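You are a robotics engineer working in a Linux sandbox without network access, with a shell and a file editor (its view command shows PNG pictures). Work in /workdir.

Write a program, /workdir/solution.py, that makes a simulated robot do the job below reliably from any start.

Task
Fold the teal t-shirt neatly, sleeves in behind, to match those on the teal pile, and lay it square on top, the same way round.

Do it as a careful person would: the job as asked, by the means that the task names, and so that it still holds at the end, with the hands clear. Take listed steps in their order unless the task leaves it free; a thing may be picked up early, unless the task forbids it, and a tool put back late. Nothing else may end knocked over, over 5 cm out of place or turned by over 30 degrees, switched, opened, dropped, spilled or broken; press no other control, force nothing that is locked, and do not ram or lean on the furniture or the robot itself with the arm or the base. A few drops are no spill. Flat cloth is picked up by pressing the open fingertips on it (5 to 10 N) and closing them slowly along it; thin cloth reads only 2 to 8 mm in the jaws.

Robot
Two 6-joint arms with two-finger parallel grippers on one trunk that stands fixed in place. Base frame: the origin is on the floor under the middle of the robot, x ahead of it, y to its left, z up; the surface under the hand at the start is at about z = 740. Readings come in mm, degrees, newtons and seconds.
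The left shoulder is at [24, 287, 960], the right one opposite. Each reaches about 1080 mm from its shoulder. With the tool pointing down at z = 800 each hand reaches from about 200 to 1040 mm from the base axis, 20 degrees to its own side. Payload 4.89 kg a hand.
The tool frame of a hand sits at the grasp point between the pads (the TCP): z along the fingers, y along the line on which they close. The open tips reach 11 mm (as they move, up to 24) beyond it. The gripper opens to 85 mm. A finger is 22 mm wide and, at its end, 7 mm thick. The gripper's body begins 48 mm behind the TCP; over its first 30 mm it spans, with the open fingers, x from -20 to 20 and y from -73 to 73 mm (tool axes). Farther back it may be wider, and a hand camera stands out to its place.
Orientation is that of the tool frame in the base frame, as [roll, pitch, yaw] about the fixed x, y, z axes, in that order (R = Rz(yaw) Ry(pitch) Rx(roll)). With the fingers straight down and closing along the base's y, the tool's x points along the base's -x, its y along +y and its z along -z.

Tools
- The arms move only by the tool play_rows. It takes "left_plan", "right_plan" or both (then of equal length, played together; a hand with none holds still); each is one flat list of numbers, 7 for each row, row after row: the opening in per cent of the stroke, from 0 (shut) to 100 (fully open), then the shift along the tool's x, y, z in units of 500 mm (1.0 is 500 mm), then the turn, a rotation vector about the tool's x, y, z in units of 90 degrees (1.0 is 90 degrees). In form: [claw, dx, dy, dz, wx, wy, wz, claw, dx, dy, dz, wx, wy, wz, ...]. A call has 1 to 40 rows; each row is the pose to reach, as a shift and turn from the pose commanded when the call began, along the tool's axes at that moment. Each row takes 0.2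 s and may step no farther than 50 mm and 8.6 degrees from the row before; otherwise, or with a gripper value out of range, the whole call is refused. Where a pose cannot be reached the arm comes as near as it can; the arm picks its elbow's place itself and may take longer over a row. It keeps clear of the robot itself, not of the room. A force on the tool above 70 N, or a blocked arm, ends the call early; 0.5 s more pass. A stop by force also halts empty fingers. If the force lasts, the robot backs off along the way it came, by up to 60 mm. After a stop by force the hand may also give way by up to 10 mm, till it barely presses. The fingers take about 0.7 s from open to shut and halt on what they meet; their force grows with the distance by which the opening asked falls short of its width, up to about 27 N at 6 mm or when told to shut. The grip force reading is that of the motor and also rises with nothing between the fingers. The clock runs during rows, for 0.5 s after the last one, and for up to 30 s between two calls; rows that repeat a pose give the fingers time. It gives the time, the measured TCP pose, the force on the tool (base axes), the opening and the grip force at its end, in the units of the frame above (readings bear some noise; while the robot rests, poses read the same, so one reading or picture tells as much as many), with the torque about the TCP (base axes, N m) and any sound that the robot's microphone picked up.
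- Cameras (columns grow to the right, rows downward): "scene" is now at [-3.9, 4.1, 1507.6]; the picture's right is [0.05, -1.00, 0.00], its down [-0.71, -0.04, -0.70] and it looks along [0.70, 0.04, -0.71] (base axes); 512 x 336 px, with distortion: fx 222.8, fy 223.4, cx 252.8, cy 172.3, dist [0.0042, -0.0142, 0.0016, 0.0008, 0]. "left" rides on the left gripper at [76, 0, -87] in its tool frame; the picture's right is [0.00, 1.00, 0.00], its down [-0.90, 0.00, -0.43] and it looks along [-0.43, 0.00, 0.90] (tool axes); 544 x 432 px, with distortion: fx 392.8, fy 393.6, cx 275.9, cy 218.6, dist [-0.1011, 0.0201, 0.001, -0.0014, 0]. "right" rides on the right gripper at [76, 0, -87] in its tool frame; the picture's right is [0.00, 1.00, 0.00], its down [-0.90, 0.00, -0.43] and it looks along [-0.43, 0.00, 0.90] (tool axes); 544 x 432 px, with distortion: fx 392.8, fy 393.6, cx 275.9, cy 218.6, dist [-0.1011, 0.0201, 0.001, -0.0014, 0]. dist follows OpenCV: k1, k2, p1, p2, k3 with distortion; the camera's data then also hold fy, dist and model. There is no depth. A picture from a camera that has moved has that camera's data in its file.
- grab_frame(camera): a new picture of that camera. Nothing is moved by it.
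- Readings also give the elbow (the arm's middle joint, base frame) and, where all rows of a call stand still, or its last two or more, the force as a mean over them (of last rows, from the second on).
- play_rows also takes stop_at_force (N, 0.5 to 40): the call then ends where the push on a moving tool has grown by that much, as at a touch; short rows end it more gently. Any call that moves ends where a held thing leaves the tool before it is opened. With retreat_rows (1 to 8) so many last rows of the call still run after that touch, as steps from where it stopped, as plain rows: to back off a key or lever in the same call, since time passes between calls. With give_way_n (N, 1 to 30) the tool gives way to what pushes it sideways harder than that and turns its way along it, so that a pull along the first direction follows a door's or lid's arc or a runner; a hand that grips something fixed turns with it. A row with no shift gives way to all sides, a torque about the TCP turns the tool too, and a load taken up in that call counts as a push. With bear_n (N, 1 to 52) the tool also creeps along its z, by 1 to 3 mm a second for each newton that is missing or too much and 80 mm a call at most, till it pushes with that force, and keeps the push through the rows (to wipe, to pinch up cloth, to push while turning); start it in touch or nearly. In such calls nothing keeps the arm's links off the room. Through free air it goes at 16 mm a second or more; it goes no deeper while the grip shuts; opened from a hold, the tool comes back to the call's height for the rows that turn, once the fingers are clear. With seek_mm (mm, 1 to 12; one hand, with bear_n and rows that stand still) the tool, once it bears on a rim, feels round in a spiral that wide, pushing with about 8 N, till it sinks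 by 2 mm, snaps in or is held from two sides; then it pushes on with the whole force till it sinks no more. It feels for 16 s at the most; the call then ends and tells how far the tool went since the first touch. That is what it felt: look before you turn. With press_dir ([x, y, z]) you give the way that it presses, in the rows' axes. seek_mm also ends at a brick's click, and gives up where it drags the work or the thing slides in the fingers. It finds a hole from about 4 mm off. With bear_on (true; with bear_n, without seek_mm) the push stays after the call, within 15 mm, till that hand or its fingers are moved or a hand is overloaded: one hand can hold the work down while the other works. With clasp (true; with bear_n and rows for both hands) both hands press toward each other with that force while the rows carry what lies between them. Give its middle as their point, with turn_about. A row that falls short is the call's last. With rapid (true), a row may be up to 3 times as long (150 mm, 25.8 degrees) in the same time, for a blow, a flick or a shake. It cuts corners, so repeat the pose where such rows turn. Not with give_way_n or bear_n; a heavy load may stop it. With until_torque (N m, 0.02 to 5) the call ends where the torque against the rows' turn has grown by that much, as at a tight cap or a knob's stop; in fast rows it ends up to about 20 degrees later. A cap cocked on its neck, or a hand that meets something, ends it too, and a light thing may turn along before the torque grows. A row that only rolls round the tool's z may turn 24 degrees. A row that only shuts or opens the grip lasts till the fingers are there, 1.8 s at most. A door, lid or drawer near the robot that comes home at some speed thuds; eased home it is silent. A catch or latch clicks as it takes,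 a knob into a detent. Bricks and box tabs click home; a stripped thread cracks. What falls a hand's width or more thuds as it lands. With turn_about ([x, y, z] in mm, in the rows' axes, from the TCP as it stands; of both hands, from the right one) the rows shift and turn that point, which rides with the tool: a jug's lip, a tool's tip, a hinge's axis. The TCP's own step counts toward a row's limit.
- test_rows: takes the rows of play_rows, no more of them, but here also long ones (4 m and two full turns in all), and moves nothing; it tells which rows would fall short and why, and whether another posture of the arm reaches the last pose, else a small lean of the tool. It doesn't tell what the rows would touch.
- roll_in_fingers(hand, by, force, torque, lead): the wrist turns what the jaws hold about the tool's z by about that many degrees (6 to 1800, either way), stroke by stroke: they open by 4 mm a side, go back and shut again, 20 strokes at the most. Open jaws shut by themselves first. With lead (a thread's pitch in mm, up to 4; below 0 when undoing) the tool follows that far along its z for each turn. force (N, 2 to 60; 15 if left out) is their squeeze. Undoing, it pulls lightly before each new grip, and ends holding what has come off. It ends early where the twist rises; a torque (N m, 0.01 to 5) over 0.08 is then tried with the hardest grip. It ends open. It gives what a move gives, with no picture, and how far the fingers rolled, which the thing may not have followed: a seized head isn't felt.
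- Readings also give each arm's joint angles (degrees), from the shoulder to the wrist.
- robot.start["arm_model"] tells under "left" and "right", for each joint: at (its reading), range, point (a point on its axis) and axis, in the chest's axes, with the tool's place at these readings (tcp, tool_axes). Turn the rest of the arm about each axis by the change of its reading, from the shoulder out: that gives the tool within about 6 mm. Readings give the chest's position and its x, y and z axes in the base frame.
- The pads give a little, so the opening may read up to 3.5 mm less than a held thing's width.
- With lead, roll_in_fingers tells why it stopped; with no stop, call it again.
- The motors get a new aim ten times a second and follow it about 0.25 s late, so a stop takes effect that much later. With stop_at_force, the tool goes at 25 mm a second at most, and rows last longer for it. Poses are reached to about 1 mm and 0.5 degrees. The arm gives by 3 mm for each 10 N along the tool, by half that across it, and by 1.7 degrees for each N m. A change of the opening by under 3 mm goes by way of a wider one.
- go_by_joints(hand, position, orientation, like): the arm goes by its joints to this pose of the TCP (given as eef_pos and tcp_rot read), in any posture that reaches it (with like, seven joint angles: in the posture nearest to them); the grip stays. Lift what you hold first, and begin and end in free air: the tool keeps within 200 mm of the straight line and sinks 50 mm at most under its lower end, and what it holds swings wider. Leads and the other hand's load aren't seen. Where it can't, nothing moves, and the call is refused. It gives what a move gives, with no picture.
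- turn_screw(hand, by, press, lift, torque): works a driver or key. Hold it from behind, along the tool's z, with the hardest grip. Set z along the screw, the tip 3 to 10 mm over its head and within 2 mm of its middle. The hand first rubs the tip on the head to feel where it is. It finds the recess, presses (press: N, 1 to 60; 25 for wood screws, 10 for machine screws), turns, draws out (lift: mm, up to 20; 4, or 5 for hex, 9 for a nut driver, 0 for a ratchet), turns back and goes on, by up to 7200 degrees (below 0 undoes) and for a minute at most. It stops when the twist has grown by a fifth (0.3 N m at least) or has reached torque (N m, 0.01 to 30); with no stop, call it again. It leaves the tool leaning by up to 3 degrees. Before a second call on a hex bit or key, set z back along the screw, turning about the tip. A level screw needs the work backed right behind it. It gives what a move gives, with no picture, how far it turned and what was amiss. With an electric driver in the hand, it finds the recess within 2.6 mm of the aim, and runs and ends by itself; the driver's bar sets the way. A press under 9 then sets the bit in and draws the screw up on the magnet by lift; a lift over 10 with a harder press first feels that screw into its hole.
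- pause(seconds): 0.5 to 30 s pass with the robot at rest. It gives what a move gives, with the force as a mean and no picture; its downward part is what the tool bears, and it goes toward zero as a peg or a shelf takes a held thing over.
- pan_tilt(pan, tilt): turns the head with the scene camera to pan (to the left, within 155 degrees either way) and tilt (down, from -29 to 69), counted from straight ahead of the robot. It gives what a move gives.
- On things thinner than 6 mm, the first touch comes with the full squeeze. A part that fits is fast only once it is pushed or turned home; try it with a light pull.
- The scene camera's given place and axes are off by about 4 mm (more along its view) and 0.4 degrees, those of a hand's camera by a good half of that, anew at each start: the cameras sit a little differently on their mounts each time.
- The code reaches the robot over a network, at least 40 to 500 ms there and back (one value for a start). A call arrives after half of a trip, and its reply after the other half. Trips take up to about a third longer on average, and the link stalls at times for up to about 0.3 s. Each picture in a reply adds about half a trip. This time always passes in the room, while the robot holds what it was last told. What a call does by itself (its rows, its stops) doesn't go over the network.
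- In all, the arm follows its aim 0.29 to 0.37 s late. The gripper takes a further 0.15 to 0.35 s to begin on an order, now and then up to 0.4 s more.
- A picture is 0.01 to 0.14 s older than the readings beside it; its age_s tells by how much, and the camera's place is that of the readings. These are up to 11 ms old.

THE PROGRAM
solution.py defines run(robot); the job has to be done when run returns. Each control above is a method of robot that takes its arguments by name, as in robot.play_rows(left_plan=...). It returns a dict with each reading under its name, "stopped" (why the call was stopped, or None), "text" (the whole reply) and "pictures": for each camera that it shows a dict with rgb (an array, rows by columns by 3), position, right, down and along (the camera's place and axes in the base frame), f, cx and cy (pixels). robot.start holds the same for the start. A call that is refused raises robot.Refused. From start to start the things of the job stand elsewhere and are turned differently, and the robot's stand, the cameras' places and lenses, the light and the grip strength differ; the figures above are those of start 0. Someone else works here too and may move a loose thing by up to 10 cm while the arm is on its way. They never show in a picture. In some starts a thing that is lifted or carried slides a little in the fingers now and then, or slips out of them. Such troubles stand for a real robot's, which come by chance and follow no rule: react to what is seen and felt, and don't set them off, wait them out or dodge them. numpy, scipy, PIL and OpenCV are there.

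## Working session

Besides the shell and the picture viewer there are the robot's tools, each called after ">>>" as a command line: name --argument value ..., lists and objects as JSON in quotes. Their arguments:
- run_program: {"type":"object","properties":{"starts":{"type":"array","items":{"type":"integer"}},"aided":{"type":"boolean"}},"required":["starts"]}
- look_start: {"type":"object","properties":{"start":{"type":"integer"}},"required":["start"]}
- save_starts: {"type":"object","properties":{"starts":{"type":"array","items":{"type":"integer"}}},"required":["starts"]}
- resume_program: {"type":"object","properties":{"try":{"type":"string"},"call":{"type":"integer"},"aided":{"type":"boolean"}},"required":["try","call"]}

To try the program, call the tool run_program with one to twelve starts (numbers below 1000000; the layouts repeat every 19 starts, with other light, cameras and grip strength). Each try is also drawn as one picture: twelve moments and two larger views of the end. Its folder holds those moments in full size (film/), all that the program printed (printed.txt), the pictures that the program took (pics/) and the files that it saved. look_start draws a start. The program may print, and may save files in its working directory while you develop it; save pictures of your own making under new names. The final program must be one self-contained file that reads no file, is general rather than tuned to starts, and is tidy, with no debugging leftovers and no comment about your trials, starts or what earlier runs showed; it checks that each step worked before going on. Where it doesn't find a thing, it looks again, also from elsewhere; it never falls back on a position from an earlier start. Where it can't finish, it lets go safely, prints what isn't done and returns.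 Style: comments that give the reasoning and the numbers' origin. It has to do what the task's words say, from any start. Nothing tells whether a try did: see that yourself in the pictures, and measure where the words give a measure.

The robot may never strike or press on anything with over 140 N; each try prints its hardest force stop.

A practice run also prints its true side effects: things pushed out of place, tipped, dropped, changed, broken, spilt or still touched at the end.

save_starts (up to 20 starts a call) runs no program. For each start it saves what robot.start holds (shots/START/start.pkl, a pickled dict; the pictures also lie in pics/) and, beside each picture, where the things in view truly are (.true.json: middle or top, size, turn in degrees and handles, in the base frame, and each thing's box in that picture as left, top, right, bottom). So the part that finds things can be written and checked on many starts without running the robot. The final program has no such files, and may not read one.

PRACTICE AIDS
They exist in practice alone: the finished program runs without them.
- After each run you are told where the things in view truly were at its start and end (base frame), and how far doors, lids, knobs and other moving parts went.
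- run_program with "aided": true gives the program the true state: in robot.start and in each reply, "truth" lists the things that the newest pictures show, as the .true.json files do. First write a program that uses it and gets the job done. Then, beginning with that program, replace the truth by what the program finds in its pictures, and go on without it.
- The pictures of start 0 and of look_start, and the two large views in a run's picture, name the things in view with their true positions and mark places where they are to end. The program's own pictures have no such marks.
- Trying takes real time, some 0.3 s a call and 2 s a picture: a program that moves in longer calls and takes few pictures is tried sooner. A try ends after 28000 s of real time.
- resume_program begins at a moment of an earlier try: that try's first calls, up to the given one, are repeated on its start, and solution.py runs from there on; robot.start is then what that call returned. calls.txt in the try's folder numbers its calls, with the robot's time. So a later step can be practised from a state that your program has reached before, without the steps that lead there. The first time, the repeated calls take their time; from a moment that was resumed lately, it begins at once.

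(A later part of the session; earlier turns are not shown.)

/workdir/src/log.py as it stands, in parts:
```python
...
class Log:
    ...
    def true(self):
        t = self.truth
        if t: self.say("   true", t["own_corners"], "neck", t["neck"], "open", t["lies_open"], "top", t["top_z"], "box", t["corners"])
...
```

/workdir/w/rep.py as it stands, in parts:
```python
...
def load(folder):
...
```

```bash
cd /workdir; cat src/job.py
```

```text
PILE_TOP = 779.0
EDGE = 585.0
WIDE, LONG = 278.0, 360.0
HIGH = 1360.0


class Hold:
    """Both hands holding the cloth on one line, which is moved and turned as a whole."""

    def __init__(self, arms):
        left, right = arms.tip("left"), arms.tip("right")
        self.mid = (left + right) / 2
        self.half = np.linalg.norm((left - right)[:2]) / 2
        self.line = heading(left - right)
        self.yaw = {h: arms.pose(h)[3] for h in HANDS}

    def tips(self, mid, line, half):
        return {h: np.asarray(mid, float) + [*(SIDE[h] * half * along(line)), 0] for h in HANDS}

    def turned(self, hand, tip, line):
        out = bearing(hand, tip)
        return float(np.clip(self.yaw[hand] + wrap(line - self.line), out - 135, out + 135))

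    def reaches(self, mid, line=90.0, most=96.0):
        return all(carry_pose(h, t, self.turned(h, t, line), most) is not None
                   for h, t in self.tips(mid, line, self.half).items())

    def farthest(self, x, y, z, line=90.0):
        while x > 600 and not self.reaches([x, y, z], line):
            x -= 8
        return x

    def at(self, mid, line=90.0, half=None, most=96.0):
        tips = self.tips(mid, line, self.half if half is None else half)
        inner = min(HANDS, key=lambda h: tips[h][0])
        for least in (0, 9, 18, 27, 36):
            poses = {h: nearest_pose(h, t, self.turned(h, t, line), most, least * (h == inner)) for h, t in tips.items()}
            if gap_of(poses) > 45:
                break
        return poses

    def way(self, start, end, count=4, lines=(90.0, 90.0), half=None):
        start, end = np.asarray(start, float), np.asarray(end, float)
        return [self.at(start + t * (end - start), lines[0] + t * wrap(lines[1] - lines[0]), half)
                for t in np.linspace(0, 1, count + 1)[1:]]


class Job:
    def __init__(self, robot):
        self.robot = robot
        self.arms = Arms(robot)
        self.pile = None
        self.used = []
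        self.k = START()

    # ------------------------------------------------------------ looking
    def look_poses(self, y):
        return {"left": nearest_pose("left", [670, max(y + 190, 60), 1240], 0),
                "right": nearest_pose("right", [650, min(y - 190, -20), 1240], 0)}

    def survey(self, cameras=("left", "right", "scene"), height=TABLE + 8, tag="look"):
        """A top view, and the loose shirt in it."""
        self.pics = [self.arms.picture(camera) for camera in cameras]
        self.view, cloth, self.seen = from_above(self.pics, height)
        LOG.keep(tag, self.pics); LOG.true()
        if self.pile is None:
            self.find_pile()
        u, v = np.moveaxis(self.pile.of(GRID), -1, 0)
        cloth &= (GRID[..., 0] > EDGE - 15) & ~((np.abs(u) < 235) & (v < 158))
        found = blobs(cloth, 25000)
        if not found:
            LOG.image("none", self.view)
            raise Setback("the shirt is not in view")
        return found[0]

    def find_pile(self):
        view, cloth, _ = from_above(self.pics, PILE_TOP)
        pile = find_pile(view, cloth, GRID[..., 1] < -330)
        LOG.say("pile", pile and (pile.origin, round(pile.yaw, 1)))
        if pile is None:
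            raise Setback("the pile is not in view")
        self.pile = pile

    def hanging(self, tag):
        """What the head camera sees below the hands: length, width at half of it, and whether the print shows."""
        pic = self.arms.picture("scene")
        left, right = self.arms.tip("left"), self.arms.tip("right")
        over, down = np.meshgrid(np.arange(-500, 500, 4.0), np.arange(-40, 860, 4.0))
        points = (left + right) / 2 + over[..., None] * unit(right - left) - down[..., None] * [0, 0, 1]
        u, v = project(pic, points)
        view = cv2.remap(pic["rgb"], u, v, cv2.INTER_LINEAR)
        cloth = cv2.remap(pic["teal"].astype("u1"), u, v, cv2.INTER_NEAREST) > 0
        cloth &= (np.abs(over) < np.linalg.norm(left - right) / 2 + 60) & (points[..., 2] > TABLE - 10)
        LOG.image(tag, view); LOG.keep(tag, (pic, left, right)); LOG.true()
        found = blobs(cloth, 5000)
        if not found:
            raise Setback("nothing hangs from the hands")
        length = down[found[0]].max()
        width = 4.0 * found[0][np.argmin(np.abs(down[:, 0] - length / 2))].sum()
        score = print_scores(view, found[0], 4.0).max()
        LOG.say("  hang", length, width, round(score, 2))
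        return length, width, score > 0.08

    # ------------------------------------------------------------ gripping
    def grips(self, points, closing, opening, floor=TABLE, slack=90, turn=0.0):
        """Poses for pinching at these points that keep the arms apart, or None."""
        options = [[(cost, hand, pose) for cost, pose in
                    pinch_poses(hand, points[hand], closing[hand], opening, floor, slack, turn)[:8]] for hand in points]
        for choice in sorted(itertools.product(*options), key=lambda c: sum(o[0] for o in c)):
            poses = {hand: pose for _, hand, pose in choice}
            if all(gap_of({h: backed(poses[h], by) if h in poses else self.arms.pose(h) for h in HANDS}) > 22
                   for by in (0, 110)):
                return poses
        return None

    def pinch(self, poses, opening, press=7):
        arms = self.arms
        if poses is None:
            raise Setback("no way to reach the cloth")
        LOG.say("pinch", poses)
        arms.plan(poses).grip(opening).to({h: backed(p, 110) for h, p in poses.items()}).back(-60).back(-34, step=14).play()
        plan = arms.plan(poses).wait(4)
        for width in np.linspace(opening, 0, 7)[1:]:
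            plan.grip(width).wait(1)
        plan.wait(1).play(bear_n=press)
        LOG.say("  shut", [(arms.tip(h), arms.width(h), arms.grip_force(h)) for h in poses])
        for _ in range(2):
            weak = [h for h in poses if arms.grip_force(h) < 14 and arms.width(h) > 1]
            if weak:
                plan = arms.plan(weak)
                for hand in weak:
                    plan.grip(arms.width(hand) + 3.5, [hand])
                plan.wait(1).grip(0).wait(1).play(bear_n=press - 2)
                LOG.say("  again", [(h, arms.width(h), arms.grip_force(h)) for h in weak])
        self.check(poses)

    def check(self, hands=HANDS):
        for hand in hands:
            if self.arms.width(hand) < 0.7:
                raise Setback("the %s hand holds no cloth" % hand)

    def let_go(self, y, hands=HANDS):
        LOG.say("  let go", [(self.arms.tip(h), self.arms.width(h), self.arms.grip_force(h)) for h in hands])
        self.used = [self.arms.tip(h)[:2] for h in hands]
        self.arms.plan(hands).grip(42).wait(1).back(70, step=25).grip(85).back(50).to(self.look_poses(y)).play()

    def hang_up(self, x, y, z, most, line=90.0, slack=0.95, step=46.0, lift=130):
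        """Lift what both hands hold, turn it to face the robot and draw it taut."""
        arms, hold = self.arms, Hold(self.arms)
        up = np.array([*hold.mid[:2], TABLE + lift])
        turn = abs(wrap(line - hold.line))
        way = hold.way(up, [x, y, z], 2 + int(turn // 20), (hold.line, line), hold.half * slack)
        arms.plan().to(hold.at(up, hold.line), *way, step=step, ease=2).play()
        self.check()
        plan = arms.plan()
        apart = np.array([*along(line), 0, 0, 0, 0]) * (most - hold.half * slack)
        plan.to({h: p + SIDE[h] * apart for h, p in plan.at.items()}).play(stop_at_force=3)
        hold = Hold(arms)
        LOG.say("  taut", round(2 * hold.half), [(arms.force(h), arms.width(h), arms.grip_force(h)) for h in HANDS])
        self.check()
        hold.half -= 4
        return hold

    def lay(self, hold, y, start, end, length, height=35.0):
        """Let the hanging cloth down so that it lands at x = start and is drawn out to x = end."""
        top = [hold.farthest(start, y, TABLE + length + 10), y, TABLE + length + 10]
        self.arms.plan().to(hold.at(top), ease=2).to(*hold.way(top, [end, y, TABLE + height]), ease=2).play()

    # ------------------------------------------------------------ opening the shirt out
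    def two_points(self, mask, ends):
        tips = [tip_near(mask, end, 21) for end in ends]
        tips.sort(key=lambda t: -t[0][1])
        for first, second in (tips, tips[::-1]):
            points = {"left": first[0], "right": second[0]}
            turn = wrap(90 - heading(first[0] - second[0]))
            closing = {"left": heading(first[1]) + 90, "right": heading(second[1]) + 90}
            poses = self.grips(points, closing, 50, turn=turn) if abs(turn) < 125 else None
            if poses:
                return poses
        return None

    def open_out(self, mask):
        rim, choices = outline(mask), []
        pair = hem_pair(mask)
        if pair:
            choices.append(("hem", pair))
        for corner in corners(mask):
            if corner["run"] > 170 and all(np.linalg.norm(corner["at"] - p) > 90 for p in self.used):
                choices.append(("corner", (corner["at"], rim[np.argmax(np.linalg.norm(rim - corner["at"], axis=1))])))
        long = np.linalg.eigh(np.cov(GRID[mask].T))[1][:, 1]
        for turn in (0, 20, -20, 45, -45, 90):
            reach = rim @ along(heading(long) + turn)
            choices.append(("ends", (rim[reach > reach.max() - 12].mean(0), rim[reach < reach.min() + 12].mean(0))))
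        for kind, ends in choices:
            poses = self.two_points(mask, ends)
            if poses:
                break
        LOG.image(kind, self.view, [tip_of(p) for p in (poses or {}).values()], [rim])
        self.pinch(poses, 50)
        y = 0.0 if kind == "hem" else 200.0
        hold = self.hang_up(820, y, HIGH + 20 if kind == "hem" else HIGH, 430)
        length, width, _ = self.hanging("hang")
        if 380 < 2 * hold.half < 490 and length > 570 and width > 370:
            self.by_the_side(hold)
        else:
            self.lay(hold, 200, 1000, 630, length)
            self.let_go(200)

    def by_the_side(self, hold):
        """From the hang by the hem: lay the shoulders down, take one of them, and lay the shirt print up."""
        arms = self.arms
        self.lay(hold, 0, 925, 370, 645, height=90)
        self.check(["left"])
        hem = arms.tip("left")
        arms.plan(["right"]).grip(60).wait(1).grip(85).back(100).to({"right": nearest_pose("right", [650, -20, 1240], 0)}).play()
        mask = self.survey(("right", "scene"), tag="shoulder")
        start = np.array([EDGE + 60, hem[1] - 25])
        shoulder = start + [edge_from(mask, start, along(0)) - 22, 0]
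        while not pinch_poses("right", shoulder, 110, 50, slack=30) and shoulder[0] > EDGE + 60:
            shoulder[0] -= 12
        LOG.image("shoulder", self.view, [shoulder], [outline(mask)])
        self.pinch(self.grips({"right": shoulder}, {"right": 110}, 50, turn=-90), 50)
        y = self.middle()
        hold = self.hang_up(820, y, HIGH, 360, lift=260)
        _, _, facing = self.hanging("side")
        if facing:
            self.lay(hold, y, 560, 1020, 450)
        else:
            self.lay(hold, y, 1060, 605, 450)
        self.let_go(y)

    def middle(self):
        return max(self.pile.origin[1] + 610, 100.0)

    # ------------------------------------------------------------ folding
    def fold_sides(self, mask, shape):
        arms, frame = self.arms, shape["frame"]
        near = -np.sign(frame.basis[1][0])
        centre = (shape["left"] + shape["right"]) / 2
        fold = near * (WIDE / 2 + 4)
        line = Frame(frame.at(0, fold + centre / 2), frame.yaw)
        across = self.k % 2
        inset = 17
        ends = [line.at(s * (edge_from(mask, line.origin, s * line.basis[0]) - inset), 0) for s in (1, -1)]
        ends.sort(key=lambda p: -p[1])
        LOG.image("flat", self.view, ends, [outline(mask)])
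        opening = 44 if across else 54
        self.pinch(self.grips(dict(zip(HANDS, ends)), dict.fromkeys(HANDS, frame.yaw + 90 * across), opening, slack=20), opening)
        y, far = self.middle(), 930.0
        hold = self.hang_up(far - 235, y, TABLE + 545, Hold(arms).half + 30, slack=0.99)
        self.hanging("fold1")
        turn_at = [far + 12, y, TABLE + 265]
        plan = arms.plan().to(*hold.way([far - 235, y, TABLE + 520], turn_at, 3), step=32, ease=2).wait(1)
        plan.to(*hold.way(turn_at, [far - WIDE + 5, y, TABLE + 22], 3), step=32, ease=2).play()
        self.let_go(y)

    def fold_hem(self, mask, shape):
        arms, frame, pile = self.arms, shape["frame"], self.pile
        line = Frame(frame.at(shape["top"] - LONG - 4, 0), frame.yaw)
        across = (self.k // 2) % 2
        inset = 18 if across else 15
        ends = {h: line.at(0, SIDE[h] * (edge_from(mask, line.origin, SIDE[h] * line.basis[1]) - inset)) for h in HANDS}
        LOG.image("strip", self.view, ends.values(), [outline(mask)])
        opening = 50 if across else 60
        self.pinch(self.grips(ends, dict.fromkeys(HANDS, frame.yaw + 90 * (1 - across)), opening, slack=20,
                              turn=wrap(pile.yaw - frame.yaw)), opening)
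        hold = Hold(arms)
        way = pile.yaw + 90
        if self.k % 3 == 2:
            shift, floor = np.zeros(2), PILE_TOP
            while not hold.reaches([*(pile.at(180, 0) + shift), floor + LONG], way):
                shift += 5 * along(138)
        else:
            shift, floor = pile.basis[1] * 330, TABLE
            while not hold.reaches([*(pile.at(180, 0) + shift), floor + LONG], way):
                shift -= 5 * pile.basis[0]
        self.goal = goal = Frame(pile.origin + shift, pile.yaw)
        LOG.say("goal", goal.origin, shift)
        hold = self.hang_up(*goal.at(60, 0), floor + LONG + 45, hold.half + 20, way, slack=0.99, step=36, lift=300)
        self.hanging("fold2")
        top = [*goal.at(178, 0), floor + LONG + 5]
        plan = arms.plan().to(hold.at(top, way), step=24, ease=3).wait(2)
        plan.to(*hold.way(top, [*goal.at(-178, 0), floor + 30], 4, (way, way)), step=30, ease=2).play()
        if self.k % 3 == 2:
            self.let_go(-150, ["right"])
            self.slide_diagonal()
        else:
            self.let_go(goal.origin[1])

    def final_look(self, tag):
        pose = nearest_pose("right", [*self.pile.at(-130, 20), 1240], 0)
        self.arms.plan(["right"]).to({"right": pose}).play()
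        self.pics = [self.arms.picture(c) for c in ("right", "scene")]
        self.view, self.cloth, _ = from_above(self.pics, PILE_TOP + 12)
        LOG.keep(tag, self.pics); LOG.true()
        LOG.image(tag, self.view, [], [self.pile.at(np.array([186, 186, -186, -186]), np.array([143, -143, -143, 143]))])

    def slide_diagonal(self):
        arms, pile, goal = self.arms, self.pile, self.goal
        self.final_look("pile0")
        point = goal.at(95, -WIDE / 2 + 15)
        self.pinch(self.grips({"right": point}, {"right": pile.yaw + 90}, 60, PILE_TOP, slack=20), 60)
        shift = np.array([*(pile.origin - goal.origin), 0])
        tips, yaw = {h: arms.tip(h) for h in HANDS}, {h: arms.pose(h)[3] for h in HANDS}
        way = [{h: nearest_pose(h, [*(tips[h] + t * shift)[:2], PILE_TOP + z], yaw[h], 42) for h in HANDS}
               for t, z in ((0.05, 35), (0.5, 40), (1, 25))]
        arms.plan().to(*way, step=20, ease=2).play()
        self.let_go(-150)
        self.final_look("pile1")

    def slide_side(self, mask):
        arms, pile = self.arms, self.pile
        local = pile.of(GRID[mask])
        near, far = np.percentile(local[:, 0], [0.5, 99.8])
        right, left = np.percentile(local[:, 1], [1, 99])
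        LOG.say("packet", near, far, right, left)

        def on_edge(u):
            start = pile.at(u, (left + right) / 2)
            return start - pile.basis[1] * (edge_from(mask, start, -pile.basis[1]) - 15)
        shift = -pile.at((near + far) / 2 + 4, (left + right) / 2) + pile.origin
        if self.k % 3 == 0:
            points = {"left": on_edge(near + 25), "right": on_edge(far - 120)}
        else:
            points = {"right": on_edge((near + far) / 2 - 15)}
        LOG.image("packet", self.view, points.values(), [outline(mask)])
        self.pinch(self.grips(points, dict.fromkeys(points, pile.yaw + 90), 60, slack=30), 60)
        tips, yaw = {h: arms.tip(h)[:2] for h in points}, {h: arms.pose(h)[3] for h in points}

        def station(hands, t, z):
            return {h: nearest_pose(h, [*(tips[h] + t * shift), z], yaw[h], 42) for h in hands}
        done = 0.1
        if "left" in points:
            while carry_pose("left", [*(tips["left"] + (done + 0.02) * shift), PILE_TOP + 30], yaw["left"], 42) is not None:
                done += 0.02
        arms.plan(points).to(station(points, 0.03, PILE_TOP + 15), station(points, done, PILE_TOP + 30), step=20, ease=2).play()
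        LOG.say("both to", done)
        if "left" in points:
            self.let_go(-150, ["left"])
        arms.plan(["right"]).to(station(["right"], 0.8, PILE_TOP + 35), station(["right"], 1, PILE_TOP + 22), step=20, ease=2).play()
        self.let_go(-150, ["right"])
        self.final_look("pile1")

    def put_down(self):
        """After a setback: bring whatever is still held back onto the table and let go."""
        arms = self.arms
        held = [h for h in HANDS if arms.opening[h] == 0 and arms.width(h) >= 0.7]
        if len(held) == 2:
            hold = Hold(arms)
            arms.plan().to(hold.at([*hold.mid[:2], max(hold.mid[2], 950)], hold.line), hold.at([800, 150, HIGH])).play()
            self.lay(hold, 150, 1000, 630, 450)
        elif held:
            hand, other = held[0], OTHER[held[0]]
            yaw, tip = arms.pose(hand)[3], arms.tip(hand)
            yaw = float(np.clip(yaw, -90, 90))
            arms.plan([other]).grip(85).back(60).to({other: nearest_pose(other, [520, 520 * SIDE[other], 1150], 0)}).play()
            ys = (-80, 480) if hand == "left" else (260, -220)
            way = [[*tip[:2], max(tip[2], 1000)], [740, ys[0], HIGH], [780, ys[1], TABLE + 50]]
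            arms.plan([hand]).to(*({hand: nearest_pose(hand, p, yaw)} for p in way), ease=2).play()
        self.let_go(150)

    def step(self):
        """Look, and do the next thing that the shirt's state calls for. True when all is done."""
        mask = self.survey()
        shape = long_shape(self.view, mask)
        LOG.say("shape", shape and {k: (round(v, 2) if k != "frame" else (v.origin, round(v.yaw))) for k, v in shape.items()})
        lengthwise = shape and abs(wrap(shape["frame"].yaw + 90)) < 25 and 600 < shape["top"] + shape["hem"] < 730
        if lengthwise and 400 < shape["width"] < 500:
            self.fold_sides(mask, shape)
        elif lengthwise and 220 < shape["width"] < 350:
            self.fold_hem(mask, shape)
            if self.k % 3 != 2:
                self.slide_side(self.survey(height=TABLE + 18))
            return True
        else:
            self.open_out(mask)
        return False


def main(robot):
    job = Job(robot)
    job.arms.note(robot.pan_tilt(pan=0, tilt=38))
    if job.k == 21:
        a = job.arms; p = pose_at([600, -584, 752], 0, [0, 0])
        a.plan(["right"]).grip(20).to({"right": backed(p, 120)}).back(-120, step=20).play()
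        a.plan(["right"]).to({"right": p + [60, 0, 0, 0, 0, 0]}).play(stop_at_force=18)
        LOG.say("PROBE", a.tip("right"), a.force("right"))
        a.plan(["right"]).to({"right": p}).back(150).play()
    job.arms.plan().grip(85).to({"left": job.look_poses(-100)["left"], "right": nearest_pose("right", [670, -430, 1240], 0)}).play()
    while job.arms.now["time"] < 215:
        try:
            if job.step():
                break
        except Setback as why:
            LOG.say("SETBACK", why)
            job.put_down()
    print("t", round(job.arms.now["time"]))
```

```bash
cd /workdir; head -20 runs/007_start21/log.txt; sed -n 1,75p runs/007_start21/replies.txt | cut -c1-220; cat w/dry.py w/fake.py w/sheet.py w/tr.py w/rep.py
```

```text
[1 t=1 r=1]    true pile ([815.0, -584.0, 769.0], -91.0)
[1 t=1 r=1]    true pile ([832.0, -593.0, 749.0], -93.0)
[3 t=7 r=7]    true pile ([845.0, -593.0, 749.0], -93.0)
[3 t=7 r=7]    true pile ([836.0, -583.0, 769.0], -91.0)
[3 t=7 r=7] stopped: stopped in row 2 (right hand): the force on the tool changed by as much as was asked; the commanded pose now l
[3 t=7 r=7] PROBE [ 633.7 -582.9  752.6] [-0.6  1.1 -0.1]
[8 t=12 r=18]    true [[705.0, -310.0, 742.0], [752.0, -348.0, 742.0], [884.0, -139.0, 786.0], [753.0, -212.0, 767.0]] neck [761.0, 18.0, 767.0] open 0.24 top 817.0 box [[787.0, 85.0, 752.0], [736.0, 88.0, 760.0], [748.0, -367.0, 758.0], [891.0, -363.0, 742.0]]
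[8 t=12 r=18] pile (array([ 834.2, -580.3]), -1.2)
[8 t=12 r=18] shape None
[8 t=12 r=18] pinch {'left': array([759. ,  79.8, 760.2, -77.5,   0. ,  -0. ]), 'right': array([ 860.7, -356. ,  760.2,  -72.9,    0. ,   -0. ])}
[10 t=27 r=322]   shut [(array([759.4,  81.8, 747.1]), 8.3, 25.3), (array([ 862.3, -352.3,  749.6]), 7.6, 5.1)]
[11 t=30 r=375]   again [('right', 4.6, 31.0)]
[13 t=38 r=540] stopped: stopped in row 2 (left hand): the force on the tool changed by as much as was asked; the commanded pose now li
[13 t=38 r=540]   taut 530 [(array([-0.5, -3.3, -0.1]), 7.2, 23.2), (array([-0.2,  2. ,  0.1]), 4.2, 31.1)]
[14 t=38 r=544]    true [[857.0, -46.0, 1086.0], [842.0, -47.0, 1225.0], [776.0, 418.0, 1062.0], [791.0, 446.0, 1059.0]] neck [799.0, 424.0, 1339.0] open 0.13 top 1379.0 box [[834.0, 485.0, 1353.0], [763.0, 505.0, 1265.0], [821.0, -94.0, 1339.0], [841.0, -93.0, 1348.0]]
[14 t=38 r=544]   hang 336.0 576.0 0.0
[15 t=44 r=648]   let go [(array([628.9, 461.5, 777. ]), 7.2, 22.1), (array([629.4, -63.1, 774.7]), 4.2, 30.1)]
[19 t=49 r=692]    true [[890.0, -56.0, 743.0], [749.0, -63.0, 743.0], [853.0, 429.0, 741.0], [875.0, 459.0, 741.0]] neck [599.0, 409.0, 750.0] open 0.46 top 802.0 box [[899.0, 472.0, 750.0], [581.0, 451.0, 749.0], [609.0, -96.0, 753.0], [890.0, -56.0, 743.0]]
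[19 t=49 r=692] shape None
[19 t=49 r=692] pinch {'left': array([657.5, 489.4, 760.2, 104.8,   0. ,  -0. ]), 'right': array([869.4, -38.4, 760.2, -36.6,   0. ,  -0. ])}
--- 1
time: 1.2
left_eef_pos: [551.4, 100.0, 1078.8]
left_tcp_rot: [-180.0, 0.0, -180.0]
left_contact_force: [0.7, -0.7, 0.1]
left_gripper_width: 85.2
left_grasp_force: 0.0
left_joint angles: [19.8, 11.2, 0.0, 87.0, 98.2, 90.0, 19.8]
right_eef_pos: [628.6, -384.4, 1056.5]
right_tcp_rot: [-179.9, 0.0, -180.0]
right_contact_force: [-0.6, 0.5, -0.3]
right_gripper_width: 85.3
right_grasp_force: 0.1
right_joint angles: [-10.0, 9.5, 0.0, 92.4, 101.9, 90.1, -10.0]
--- 2
time: 4.6
left_eef_pos: [551.4, 100.0, 1078.8]
left_tcp_rot: [-180.0, 0.0, -180.0]
left_contact_force: [0.3, -0.9, 0.3]
left_gripper_width: 85.2
left_grasp_force: 0.0
left_joint angles: [19.8, 11.2, 0.0, 87.0, 98.2, 90.0, 19.8]
right_eef_pos: [600.1, -584.0, 772.7]
right_tcp_rot: [180.0, -0.1, -180.0]
right_contact_force: [0.0, -0.3, -0.2]
right_gripper_width: 20.1
right_grasp_force: 0.0
right_joint angles: [-30.6, 30.0, 0.0, 113.0, 142.9, 90.1, -30.6]
--- 3
time: 7.1
left_eef_pos: [551.5, 100.0, 1078.8]
left_tcp_rot: [-180.0, 0.0, -180.0]
left_contact_force: [-0.4, 0.1, 0.0]
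left_gripper_width: 85.2
left_grasp_force: 0.0
left_joint angles: [19.8, 11.2, 0.0, 87.0, 98.2, 90.0, 19.8]
right_eef_pos: [633.7, -582.9, 772.6]
right_tcp_rot: [180.0, -0.1, -180.0]
right_contact_force: [-0.6, 1.1, -0.1]
right_gripper_width: 20.1
right_grasp_force: 0.1
right_joint angles: [-28.8, 33.0, 0.0, 107.4, 140.2, 90.1, -28.9]
stopped in row 2 (right hand): the force on the tool changed by as much as was asked; the commanded pose now lies on the row's line, as far along as the tool got
--- 4
time: 9.1
left_eef_pos: [551.3, 100.0, 1078.8]
left_tcp_rot: [-180.0, 0.0, -180.0]
left_contact_force: [-0.1, -0.7, 0.1]
left_gripper_width: 85.2
left_grasp_force: 0.0
left_joint angles: [19.8, 11.2, 0.0, 87.0, 98.2, 90.0, 19.8]
right_eef_pos: [598.9, -584.5, 920.6]
right_tcp_rot: [-179.9, 0.4, 180.0]
right_contact_force: [0.0, 1.0, 0.4]
right_gripper_width: 20.1
right_grasp_force: 0.0
right_joint angles: [-30.8, 15.4, 0.0, 106.6, 122.4, 89.8, -30.8]
--- 5
time: 11.8
left_eef_pos: [668.8, 90.6, 1260.5]
left_tcp_rot: [-178.4, 2.7, 180.0]
left_contact_force: [0.1, 0.5, 0.0]
left_gripper_width: 85.2
left_grasp_force: 0.0
left_joint angles: [17.0, 29.9, 0.0, 34.6, 67.6, 89.3, 17.0]
right_eef_pos: [670.7, -431.2, 1259.5]
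right_tcp_rot: [-179.8, -0.2, -180.0]
right_contact_force: [-0.7, 0.0, -0.5]
right_gripper_width: 85.2
right_grasp_force: 0.0
right_joint angles: [-13.6, 17.7, 0.0, 51.8, 69.4, 90.2, -13.6]
--- 6
taken
--- 7
taken
"""Dry run with synthetic top views: heap -> doubled -> triangle -> shoulder -> flat -> strip -> packet."""
import sys,os,pickle,time,numpy as np,cv2
sys.path.insert(0,'/workdir/w'); from fake import Fake
k=int(sys.argv[1]); os.makedirs(f'/tmp/dry_start{k}',exist_ok=True); os.chdir(f'/tmp/dry_start{k}'); os.system('rm -f *')
exec(open('/workdir/solution.py').read())
L=lambda s,n: pickle.load(open(f'/workdir/runs/006_start{s}/d{n}.pkl','rb'))[0]
def real(s,n,dy=0):
    v,c,_=from_above(L(s,n+'_look'),748); sh=int(-dy/CELL); return np.roll(v,sh,1),np.roll(c,sh,1)
def synth(poly,o,yaw):
    f=Frame(o,yaw); v=np.zeros((*GRID.shape[:2],3),'u1'); v[:]=(170,120,70)
    P=np.array(poly,float); P=np.vstack([P,P[::-1]*[1,-1]])
    cv2.fillPoly(v,[to_cell(f.at(P[:,0],P[:,1])).astype('i4')],(45,100,90)); cv2.circle(v,tuple(int(q) for q in to_cell(f.origin)),30,(210,200,170),3)
    return v,hues(v)[0]>0.05
flat=[(240,77),(190,200),(90,360),(-45,290),(-30,232),(-440,232)]
views=[real(k%12,'005'),real(1,'018',80),real(4,'031',90),real(4,'046',-90),synth(flat,(820,40),-88),synth([(240,77),(205,139),(-440,139)],(790,40),-91),None]
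hangs=[(350,500,False),(430,300,False),(645,450,True),(570,600,k%2==1),(500,600,True),(360,280,False)]
pics=dict(zip(('left','right','scene'),L(k%12,'005_look')))
fa=from_above; state={'i':0}
def survey(self,cameras=None,height=0,tag=''):
    self.pics=list(pics.values())
    if self.pile is None: self.find_pile()
    w=views.pop(0) or synth([(240,77),(205,139),(-120,139)],self.goal.at(-60,0),self.goal.yaw)
    self.view,cloth=w
    u,v=np.moveaxis(self.pile.of(GRID),-1,0); cloth=cloth&(GRID[...,0]>570)&~((abs(u)<235)&(v<158))
    return blobs(cloth,25000)[0]
Job.survey=survey; Job.hanging=lambda s,t: hangs.pop(0)
op=Arms.play
def play(self,rows,**o):
    n=len(next(iter(rows.values()))); worst=[1e9,0,0,1e9]
    for i in range(n if 'stop_at_force' not in o else 1):
        A={h:Arm(h,rows[h][i][0] if h in rows else self.pose(h)) for h in HANDS}
        B={h:a.balls() for h,a in A.items()}
        worst=[min(worst[0],gap_between(*B.values())),max(worst[1],*(a.span for a in A.values())),max(worst[2],*(abs(a.roll) for a in A.values())),min(worst[3],*((b[:,2]-b[:,3]).min() for b in B.values()))]
    if worst[0]<40 or worst[1]>803 or worst[2]>150: LOG.say('   !! gap/span/roll/low',np.array(worst))
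    if 'stop_at_force' in o:
        want={'c':None}; d=np.linalg.norm(self.tip('left')-self.tip('right')); tgt=[530,610,445,635,d+8,d+8][6-len(hangs)]
        rows={h:[(self.pose(h)+np.r_[unit(r[-1][0][:3]-self.pose(h)[:3])*min(45,(tgt-d)/2),0,0,0],0)] for h,r in rows.items()}; o={}
    return op(self,rows,**o)
Arms.play=play
r=Fake(lambda c,s:pics[c]); r.s['left_grasp_force']=r.s['right_grasp_force']=25
t=time.time(); run(r); print('cpu',round(time.time()-t,1))
"""A kinematic stand-in for the robot, to catch crashes and refused rows before spending simulator time."""
import sys, os, pickle, numpy as np
from scipy.spatial.transform import Rotation as Rot
class Fake:
    class Refused(Exception): pass
    def __init__(self, pics):
        self.start = pickle.load(open('/workdir/shots/0/start.pkl','rb')); self.s = dict(self.start); self.pics = pics; self.s['text']=''
    def rep(self, **k): return {**self.s, 'pictures': {}, **k}
    def pan_tilt(self, pan, tilt): return self.rep()
    def pause(self, seconds): self.s['time']+=seconds; return self.rep()
    def grab_frame(self, camera): self.s['time']+=.2; return self.rep(pictures={camera: self.pics(camera, self.s)})
    def play_rows(self, **k):
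        for h in ('left','right'):
            if h+'_plan' not in k: continue
            P=np.array(k[h+'_plan']).reshape(-1,7); assert 1<=len(P)<=40
            assert P[:,0].min()>=0 and P[:,0].max()<=100
            m=3 if k.get('rapid') else 1
            Q=np.vstack([np.zeros(7),P]); R=Rot.from_rotvec(Q[:,4:]*np.pi/2)
            assert np.linalg.norm(np.diff(Q[:,1:4],axis=0),axis=1).max()*500<=50*m, 'step'
            assert np.degrees((R[:-1].inv()*R[1:]).magnitude()).max()<=8.6*m, 'turn'
            R0=Rot.from_euler('xyz',self.s[h+'_tcp_rot'],degrees=True)
            i=len(P)//2 if 'stop_at_force' in k else -1
            self.s[h+'_eef_pos']=list(np.array(self.s[h+'_eef_pos'])+R0.apply(Q[i,1:4]*500))
            self.s[h+'_tcp_rot']=list((R0*R[i]).as_euler('xyz',degrees=True)); self.s[h+'_gripper_width']=max(4,P[-1,0]*.85)
        self.s['time']+=.2*len(P)+.8
        return self.rep()
import sys,glob,cv2,numpy as np,re
run=sys.argv[1]; ks=[int(k) for k in sys.argv[2].split(',')]; pat=sys.argv[3] if len(sys.argv)>3 else '.'; H=int(sys.argv[4]) if len(sys.argv)>4 else 200
rows=[]
for k in ks:
    ims=[]
    for f in sorted(glob.glob(f'/workdir/runs/{run}_start{k}/v*.png')):
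        n=f.split('/')[-1]
        if not re.search(pat,n): continue
        im=cv2.imread(f)
        if im.shape[:2]==(360,740): im=im[50:330,130:560] if not re.search('pile|final',n) else im[70:330,380:740]
        im=cv2.resize(im,None,fx=H/im.shape[0],fy=H/im.shape[0],interpolation=cv2.INTER_AREA)
        im=im[:H]
        cv2.putText(im,f'{k} {n[1:-4]}',(2,12),0,.45,(255,255,255),1); ims.append(im)
    if ims: rows.append(np.hstack(ims))
per=int(sys.argv[5]) if len(sys.argv)>5 else 1
if per>1:
    W=max(r.shape[1] for r in rows); rows=[np.pad(r,((0,0),(0,W-r.shape[1]+4),(0,0))) for r in rows]
    rows=[np.hstack(rows[i:i+per]) for i in range(0,len(rows),per)]
W=max(r.shape[1] for r in rows)
cv2.imwrite('/workdir/w/a.png',np.vstack([np.pad(r,((0,2),(0,W-r.shape[1]),(0,0))) for r in rows]))
import json,glob
def piles(k):
    out={}
    for f in glob.glob(f'/workdir/shots/{k%19}/pics/*.true.json'):
        for t in json.load(open(f))['things']:
            if t['name'].startswith('folded'): out[t['centre'][2]>760]=t
    return out
import sys,re
def load(folder):
    out=[]
    for blk in open(folder+'/replies.txt').read().split('--- ')[1:]:
        d={'n':int(blk.split('\n')[0])}
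        for l in blk.split('\n')[1:]:
            if ': ' in l:
                k,v=l.split(': ',1); d[k]=v
        d['blk']=blk; out.append(d)
    return out
if __name__=='__main__':
    for d in load(sys.argv[1]):
        if len(sys.argv)>2 and not int(sys.argv[2])<=d['n']<=int(sys.argv[3]): continue
        print(d['n'],d.get('time'),*[f"{h[0]} {d.get(h+'_eef_pos')} w{d.get(h+'_gripper_width')} g{d.get(h+'_grasp_force')} F{d.get(h+'_contact_force')}" for h in('left','right')])
```

```bash
cd /workdir; ls shots | head -30; ls shots/0 shots/0/pics; python3 -c "
import json,glob
f=sorted(glob.glob('shots/0/pics/*scene*.true.json'))[0]
print(json.dumps(json.load(open(f)),indent=0)[:3000].replace('\n',' '))
"; ls runs/007_start15 runs/007_start15/film; cat runs/007_start15/log.txt | cut -c1-250
```

```text
0
1
10
11
12
13
14
15
16
17
18
2
3
4
5
6
7
8
9
shots/0:
pics
start.pkl

shots/0/pics:
000_left.json
000_left.png
000_left.true.json
000_right.json
000_right.png
000_right.true.json
000_scene.json
000_scene.png
000_scene.true.json
{ "time_s": 0.0, "things": [ { "name": "teal t-shirt", "centre": [ 858.0, -53.0, 761.0 ], "corners": [ [ 866.0, 184.0, 752.0 ], [ 816.0, 191.0, 760.0 ], [ 788.0, -263.0, 758.0 ], [ 931.0, -272.0, 742.0 ] ], "top_z": 817.0, "own_corners": [ [ 750.0, -203.0, 742.0 ], [ 793.0, -244.0, 742.0 ], [ 943.0, -48.0, 786.0 ], [ 806.0, -109.0, 767.0 ] ], "lies_open": 0.24, "neck": [ 834.0, 120.0, 767.0 ], "box": [ 221, 141, 317, 175 ] }, { "name": "folded teal t-shirt", "centre": [ 861.0, -474.0, 769.0 ], "size": [ 286.0, 372.0, 20.0 ], "yaw": -93.0, "tilt": 0, "foot_top_z": [ 760.0, 779.0 ], "box": [ 324, 137, 395, 186 ] }, { "name": "folded teal t-shirt", "centre": [ 878.0, -487.0, 749.0 ], "size": [ 286.0, 372.0, 20.0 ], "yaw": -96.0, "tilt": 0, "foot_top_z":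 [ 736.0, 762.0 ], "box": [ 326, 155, 392, 188 ] } ] }
runs/007_start15:
calls.txt
d005_look.pkl
d011_hang.pkl
d016_look.pkl
d021_hang.pkl
d026_look.pkl
d031_hang.pkl
d035_shoulder.pkl
d040_side.pkl
d045_look.pkl
d052_fold1.pkl
d057_look.pkl
d063_fold2.pkl
d068_look.pkl
film
film.png
log.txt
pics
printed.txt
replies.txt
solution.py
v01_ends.png
v02_hang.png
v03_corner.png
v04_hang.png
v05_hem.png
v06_hang.png
v07_shoulder.png
v08_side.png
v09_flat.png
v10_fold1.png
v11_strip.png
v12_fold2.png
v13_packet.png

runs/007_start15/film:
00_0s.png
01_28s.png
02_43s.png
03_66s.png
04_78s.png
05_98s.png
06_111s.png
07_130s.png
08_162s.png
09_188s.png
10_230s.png
11_269s.png
[5 t=4 r=8]    true [[724.0, -196.0, 742.0], [774.0, -230.0, 742.0], [890.0, -12.0, 786.0], [765.0, -94.0, 767.0]] neck [755.0, 135.0, 767.0] open 0.24 top 817.0 box [[775.0, 204.0, 752.0], [725.0, 203.0, 760.0], [772.0, -249.0, 758.0], [914.0, -235.
[5 t=4 r=8] pile (array([ 860.7, -472. ]), -2.6)
[5 t=4 r=8] shape None
[5 t=4 r=8] pinch {'left': array([744.8, 199.6, 760.2, -72.8,   0. ,  -0. ]), 'right': array([ 876.9, -235.1,  760.2,  108. ,    0. ,   -0. ])}
[6 t=11 r=33]    true pile ([864.0, -470.0, 769.0], -93.0)
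[6 t=11 r=33]    true pile ([881.0, -482.0, 749.0], -95.0)
[7 t=21 r=291]   shut [(array([743.5, 199.7, 746.9]), 7.4, 10.1), (array([ 881. , -234.1,  749.1]), 7.5, 6.7)]
[8 t=23 r=354]   again [('left', 5.9, 25.0), ('right', 5.0, 41.1)]
[10 t=32 r=519] stopped: stopped in row 2 (left hand): the force on the tool changed by as much as was asked; the commanded pose now li
[10 t=32 r=519]   taut 544 [(array([ 0.6, -1.7, -0.4]), 5.0, 40.8), (array([-0.1,  3.2, -0.5]), 5.0, 40.3)]
[11 t=32 r=526]    true [[842.0, -42.0, 1092.0], [834.0, -58.0, 1244.0], [773.0, 417.0, 1068.0], [806.0, 477.0, 1067.0]] neck [800.0, 440.0, 1346.0] open 0.13 top 1385.0 box [[826.0, 488.0, 1356.0], [760.0, 508.0, 1303.0], [774.0, -57.0, 1238.0], [83
[11 t=32 r=526]   hang 332.0 580.0 0.0
[12 t=38 r=632]   let go [(array([628.2, 465.1, 779.6]), 5.0, 40.6), (array([629.2, -69.4, 773.7]), 4.8, 41.0)]
[16 t=43 r=694]    true [[888.0, -41.0, 744.0], [725.0, -28.0, 745.0], [850.0, 436.0, 741.0], [865.0, 495.0, 741.0]] neck [588.0, 432.0, 749.0] open 0.45 top 798.0 box [[890.0, 495.0, 744.0], [578.0, 499.0, 743.0], [598.0, -81.0, 758.0], [888.0, -41.
[16 t=43 r=694] shape None
[16 t=43 r=694] pinch {'left': array([594.4, 490.1, 760.2, 126.3,   0. ,  -0. ]), 'right': array([862.2, -27.9, 760.2, -35.5,   0. ,  -0. ])}
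[18 t=56 r=811]   shut [(array([594.5, 489.8, 748.1]), 2.5, 41.2), (array([863. , -27.3, 746.5]), 3.8, 32.0)]
[20 t=66 r=968] stopped: stopped in row 3 (left hand): the force on the tool changed by as much as was asked; the commanded pose now li
[20 t=66 r=968]   taut 761 [(array([-0.5, -2.5, -0.2]), 2.5, 40.8), (array([-0.7,  3.5, -1. ]), 3.8, 32.9)]
[21 t=66 r=977]    true [[829.0, -211.0, 1362.0], [796.0, 48.0, 977.0], [824.0, 552.0, 1073.0], [853.0, 242.0, 1065.0]] neck [843.0, 529.0, 1318.0] open 0.13 top 1378.0 box [[814.0, 597.0, 1361.0], [819.0, -204.0, 1367.0], [829.0, -211.0, 1362.0], [8
[21 t=66 r=977]   hang 388.0 640.0 0.0
[22 t=73 r=1065]   let go [(array([631.6, 582. , 774.1]), 2.5, 40.4), (array([ 630. , -174.8,  775.5]), 3.8, 32.7)]
[26 t=78 r=1102]    true [[629.0, -170.0, 744.0], [967.0, 45.0, 742.0], [880.0, 556.0, 741.0], [905.0, 246.0, 743.0]] neck [678.0, 545.0, 752.0] open 0.58 top 777.0 box [[902.0, 541.0, 744.0], [615.0, 599.0, 756.0], [599.0, -151.0, 752.0], [979.0, 49
[26 t=78 r=1102] shape None
[26 t=78 r=1102] pinch {'left': array([954.8,  52.4, 762.4, -19.7,  15.1,  -5.4]), 'right': array([ 619.8, -143.8,  760.2, -114.5,    0. ,    0. ])}
[28 t=91 r=1177]   shut [(array([959.6,  47.6, 748.5]), 2.6, 35.1), (array([ 622.4, -143.6,  746.4]), 3.9, 31.5)]
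[30 t=98 r=1306] stopped: stopped in row 2 (left hand): the force on the tool changed by as much as was asked; the commanded pose now li
[30 t=98 r=1306]   taut 440 [(array([ 0.5, -2.7, -0.4]), 2.6, 34.3), (array([-0.1,  2.8, -0.7]), 3.5, 30.2)]
[31 t=98 r=1313]    true [[825.0, -235.0, 1387.0], [837.0, 219.0, 1377.0], [846.0, 228.0, 825.0], [757.0, -169.0, 851.0]] neck [770.0, -18.0, 742.0] open 0.14 top 1397.0 box [[837.0, 238.0, 827.0], [769.0, 237.0, 816.0], [744.0, -242.0, 843.0], [831.
[31 t=98 r=1313]   hang 644.0 420.0 0.3
[35 t=111 r=1502]    true [[380.0, 38.0, 422.0], [386.0, 215.0, 822.0], [822.0, 252.0, 770.0], [644.0, -166.0, 741.0]] neck [871.0, -48.0, 742.0] open 0.59 top 839.0 box [[827.0, 266.0, 749.0], [362.0, 218.0, 813.0], [573.0, -212.0, 733.0], [811.0, -
[35 t=111 r=1502] pinch {'right': array([854.2, 190.8, 763. ,  20. ,  26.3,   9.6])}
[37 t=120 r=1601]   shut [(array([861.7, 197.1, 752.1]), 2.9, 32.9)]
[39 t=129 r=1724] stopped: stopped in row 2 (left hand): the force on the tool changed by as much as was asked; the commanded pose now li
[39 t=129 r=1724]   taut 582 [(array([ 0. , -3.1, -1. ]), 2.6, 34.8), (array([ 0. ,  3.5, -0.9]), 2.4, 32.6)]
[40 t=129 r=1729]    true [[787.0, 437.0, 913.0], [825.0, 413.0, 1357.0], [862.0, -106.0, 1280.0], [790.0, -24.0, 781.0]] neck [858.0, -164.0, 1116.0] open 0.11 top 1372.0 box [[825.0, 430.0, 1344.0], [772.0, 432.0, 905.0], [848.0, -208.0, 1178.0], [
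[40 t=129 r=1729]   hang 620.0 600.0 0.0
[41 t=136 r=1816]   let go [(array([608.5, 429.5, 772.6]), 2.6, 33.9), (array([ 604.3, -150.7,  772.8]), 2.4, 31.6)]
[45 t=141 r=1861]    true [[996.0, 448.0, 745.0], [576.0, 387.0, 750.0], [682.0, -115.0, 757.0], [868.0, -20.0, 741.0]] neck [816.0, -194.0, 742.0] open 0.76 top 775.0 box [[1008.0, 451.0, 742.0], [573.0, 412.0, 749.0], [588.0, -170.0, 744.0], [990.0
[45 t=141 r=1861] shape {'frame': (array([803.3,  29.2]), 271), 'top': np.float64(233.73), 'hem': np.float64(409.0), 'left': np.float64(216.73), 'right': np.float64(-218.69), 'width': np.float64(435.42), 'rough': 5.1, 'taper': np.float64(0.05)}
[45 t=141 r=1861] pinch {'left': array([655.5, 409.6, 761.1,  90.6,   0. ,  -0. ]), 'right': array([ 662.2, -177.4,  761.1,   90.6,   -0. ,    0. ])}
[47 t=162 r=2092]   shut [(array([654.6, 413. , 747. ]), 7.0, 3.7), (array([ 661.5, -178.6,  746.3]), 3.1, 36.9)]
[48 t=165 r=2155]   again [('left', 3.4, 13.5)]
[49 t=166 r=2196]   again [('left', 3.5, 41.0)]
[51 t=173 r=2282]   taut 651 [(array([-1.2, -2.5, -0.7]), 3.5, 41.1), (array([-0.4,  3.7,  0.2]), 3.1, 37.2)]
[52 t=173 r=2290]    true [[692.0, 470.0, 932.0], [690.0, 426.0, 1210.0], [710.0, -98.0, 1292.0], [706.0, -19.0, 797.0]] neck [705.0, -189.0, 1131.0] open 0.11 top 1296.0 box [[700.0, 479.0, 1262.0], [676.0, 468.0, 919.0], [696.0, -195.0, 1274.0], [7
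[52 t=173 r=2290]   hang 492.0 628.0 0.0
[53 t=180 r=2382]   let go [(array([657.6, 458.5, 762.9]), 3.5, 40.6), (array([ 657.4, -185.5,  762.7]), 3.1, 37.0)]
[57 t=186 r=2415]    true [[815.0, 465.0, 742.0], [713.0, 416.0, 743.0], [646.0, -84.0, 773.0], [717.0, -19.0, 741.0]] neck [800.0, -202.0, 742.0] open 0.55 top 779.0 box [[895.0, 477.0, 742.0], [646.0, 461.0, 742.0], [646.0, -189.0, 753.0], [902.0, 
[57 t=186 r=2415] shape {'frame': (array([784.5,  45.9]), 273), 'top': np.float64(250.23), 'hem': np.float64(424.0), 'left': np.float64(142.15), 'right': np.float64(-145.89), 'width': np.float64(288.04), 'rough': 3.28, 'taper': np.float64(0.1)}
[57 t=186 r=2415] pinch {'left': array([904.1, 165.4, 760.2,   2.7,   0. ,   0. ]), 'right': array([646.4, 153.3, 760.2,   2.7,   0. ,   0. ])}
[59 t=206 r=2700]   shut [(array([906.9, 163.1, 747.2]), 8.9, 4.5), (array([644.8, 159.1, 747.3]), 7.7, 5.3)]
[60 t=209 r=2762]   again [('left', 3.3, 41.2), ('right', 4.2, 40.7)]
[60 t=209 r=2762] goal [ 860.6 -141.7] [ -0.2 330.3]
[62 t=217 r=2936] stopped: stopped in row 1 (right hand): the force on the tool changed by as much as was asked; the commanded pose now l
[62 t=217 r=2936]   taut 294 [(array([ 0.6, -1.8, -0.9]), 3.2, 40.6), (array([ 0.1,  3.1, -1.3]), 3.7, 40.6)]
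[63 t=217 r=2949]    true [[888.0, 7.0, 818.0], [895.0, -256.0, 873.0], [915.0, -296.0, 865.0], [933.0, -50.0, 879.0]] neck [954.0, -135.0, 778.0] open 0.11 top 1159.0 box [[968.0, 30.0, 897.0], [917.0, 61.0, 877.0], [857.0, -289.0, 902.0], [986.0, -
[63 t=217 r=2949]   hang 364.0 340.0 0.0
[64 t=225 r=3119]   let go [(array([687.3,  12.8, 770.8]), 3.2, 40.4), (array([ 675.7, -277.9,  769.5]), 3.7, 40.5)]
[68 t=230 r=3179]    true [[968.0, 6.0, 742.0], [892.0, -261.0, 752.0], [913.0, -300.0, 742.0], [930.0, -41.0, 757.0]] neck [1031.0, -138.0, 748.0] open 0.36 top 790.0 box [[982.0, 37.0, 754.0], [675.0, 24.0, 753.0], [659.0, -284.0, 754.0], [996.0, -
[68 t=230 r=3179] packet -221.14024282614724 145.4713209463136 166.85643167720326 521.9350016846244
[68 t=230 r=3179] pinch {'left': array([ 680.1, -277.3,  760.1,   -2.6,   12. ,   -0.5]), 'right': array([ 893.9, -302. ,  758.2,   -2.6,    0. ,   -0. ])}
[69 t=237 r=3199]    true pile ([864.0, -469.0, 767.0], -93.0)
[70 t=249 r=3440]    true pile ([863.0, -470.0, 769.0], -93.0)
[70 t=249 r=3440]    true pile ([881.0, -483.0, 749.0], -96.0)
[70 t=249 r=3440]   shut [(array([ 685.9, -281.5,  752.4]), 3.6, 11.7), (array([ 895.9, -301.2,  751.9]), 3.6, 40.2)]
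[71 t=251 r=3471]   again [('left', 2.4, 41.2)]
[72 t=255 r=3510]    true pile ([865.0, -490.0, 769.0], -92.0)
[72 t=255 r=3510] both to 0.4200000000000001
[72 t=255 r=3510]   let go [(array([ 692.2, -427.2,  803.9]), 2.4, 40.5)]
[74 t=263 r=3585] stopped: stopped in row 9 (right hand): the arm was blocked (forearm on something outside); the commanded pose is now t
[74 t=263 r=3585] SETBACK a move was stopped: stopped in row 9 (right hand): the arm was blocked (forearm on something outside); the commanded pose is now the measure
[76 t=269 r=3636] stopped: stopped in row 5 (right hand): the arm was blocked; the commanded pose is now the measured one
[76 t=269 r=3636] Traceback (most recent call last):
  File "solution.py", line 998, in main
    if job.step():
       ~~~~~~~~^^
  File "solution.py", line 979, in step
    self.slide_side(self.survey(height=TABLE + 18))
    ~~~~~~~~~~~~~~~^^^^^^^^^^^^^^^^^^^^^^^^^^^^^^^^
  File "solution.py", line 946, in slide_side
    arms.plan(["right"]).to(station(["right"], 0.8, PILE_TOP + 35), station(["right"], 1, PILE_TOP + 22), step=20, ease=2).play()
    ~~~~~~~~~~~~~~~~~~~~~~~~~~~~~~~~~~~~~~~~~~~~~~~~~~~~~~~~~~~~~~~~~~~~~~~~~~~~~~~~~~~~~~~~~~~~~~~~~~~~~~~~~~~~~~~~~~~~~~~~~~~^^
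  File "solution.py", line 307, in play
    raise Setback("a move was stopped: " + reply["stopped"][:120])
<run_path>.Setback: a move was stopped: stopped in row 9 (right hand): the arm was blocked (forearm on something outside); the commanded pose is now the measure

During handling of the above exception, another exception occurred:

Traceback (most recent call last):
  File "solution.py", line 600, in run
    try: main(robot)
         ~~~~^^^^^^^
  File "solution.py", line 1002, in main
    job.put_down()
    ~~~~~~~~~~~~^^
  File "solution.py", line 965, in put_down
    arms.plan([hand]).to(*({hand: nearest_pose(hand, p, yaw)} for p in way), ease=2).play()
    ~~~~~~~~~~~~~~~~~~~~~~~~~~~~~~~~~~~~~~~~~~~~~~~~~~~~~~~~~~~~~~~~~~~~~~~~~~~~~~~~~~~~~^^
  File "solution.py", line 307, in play
    raise Setback("a move was stopped: " + reply["stopped"][:120])
<run_path>.Setback: a move was stopped: stopped in row 5 (right hand): the arm was blocked; the commanded pose is now the measured one

[76 t=269 r=3636] end
```

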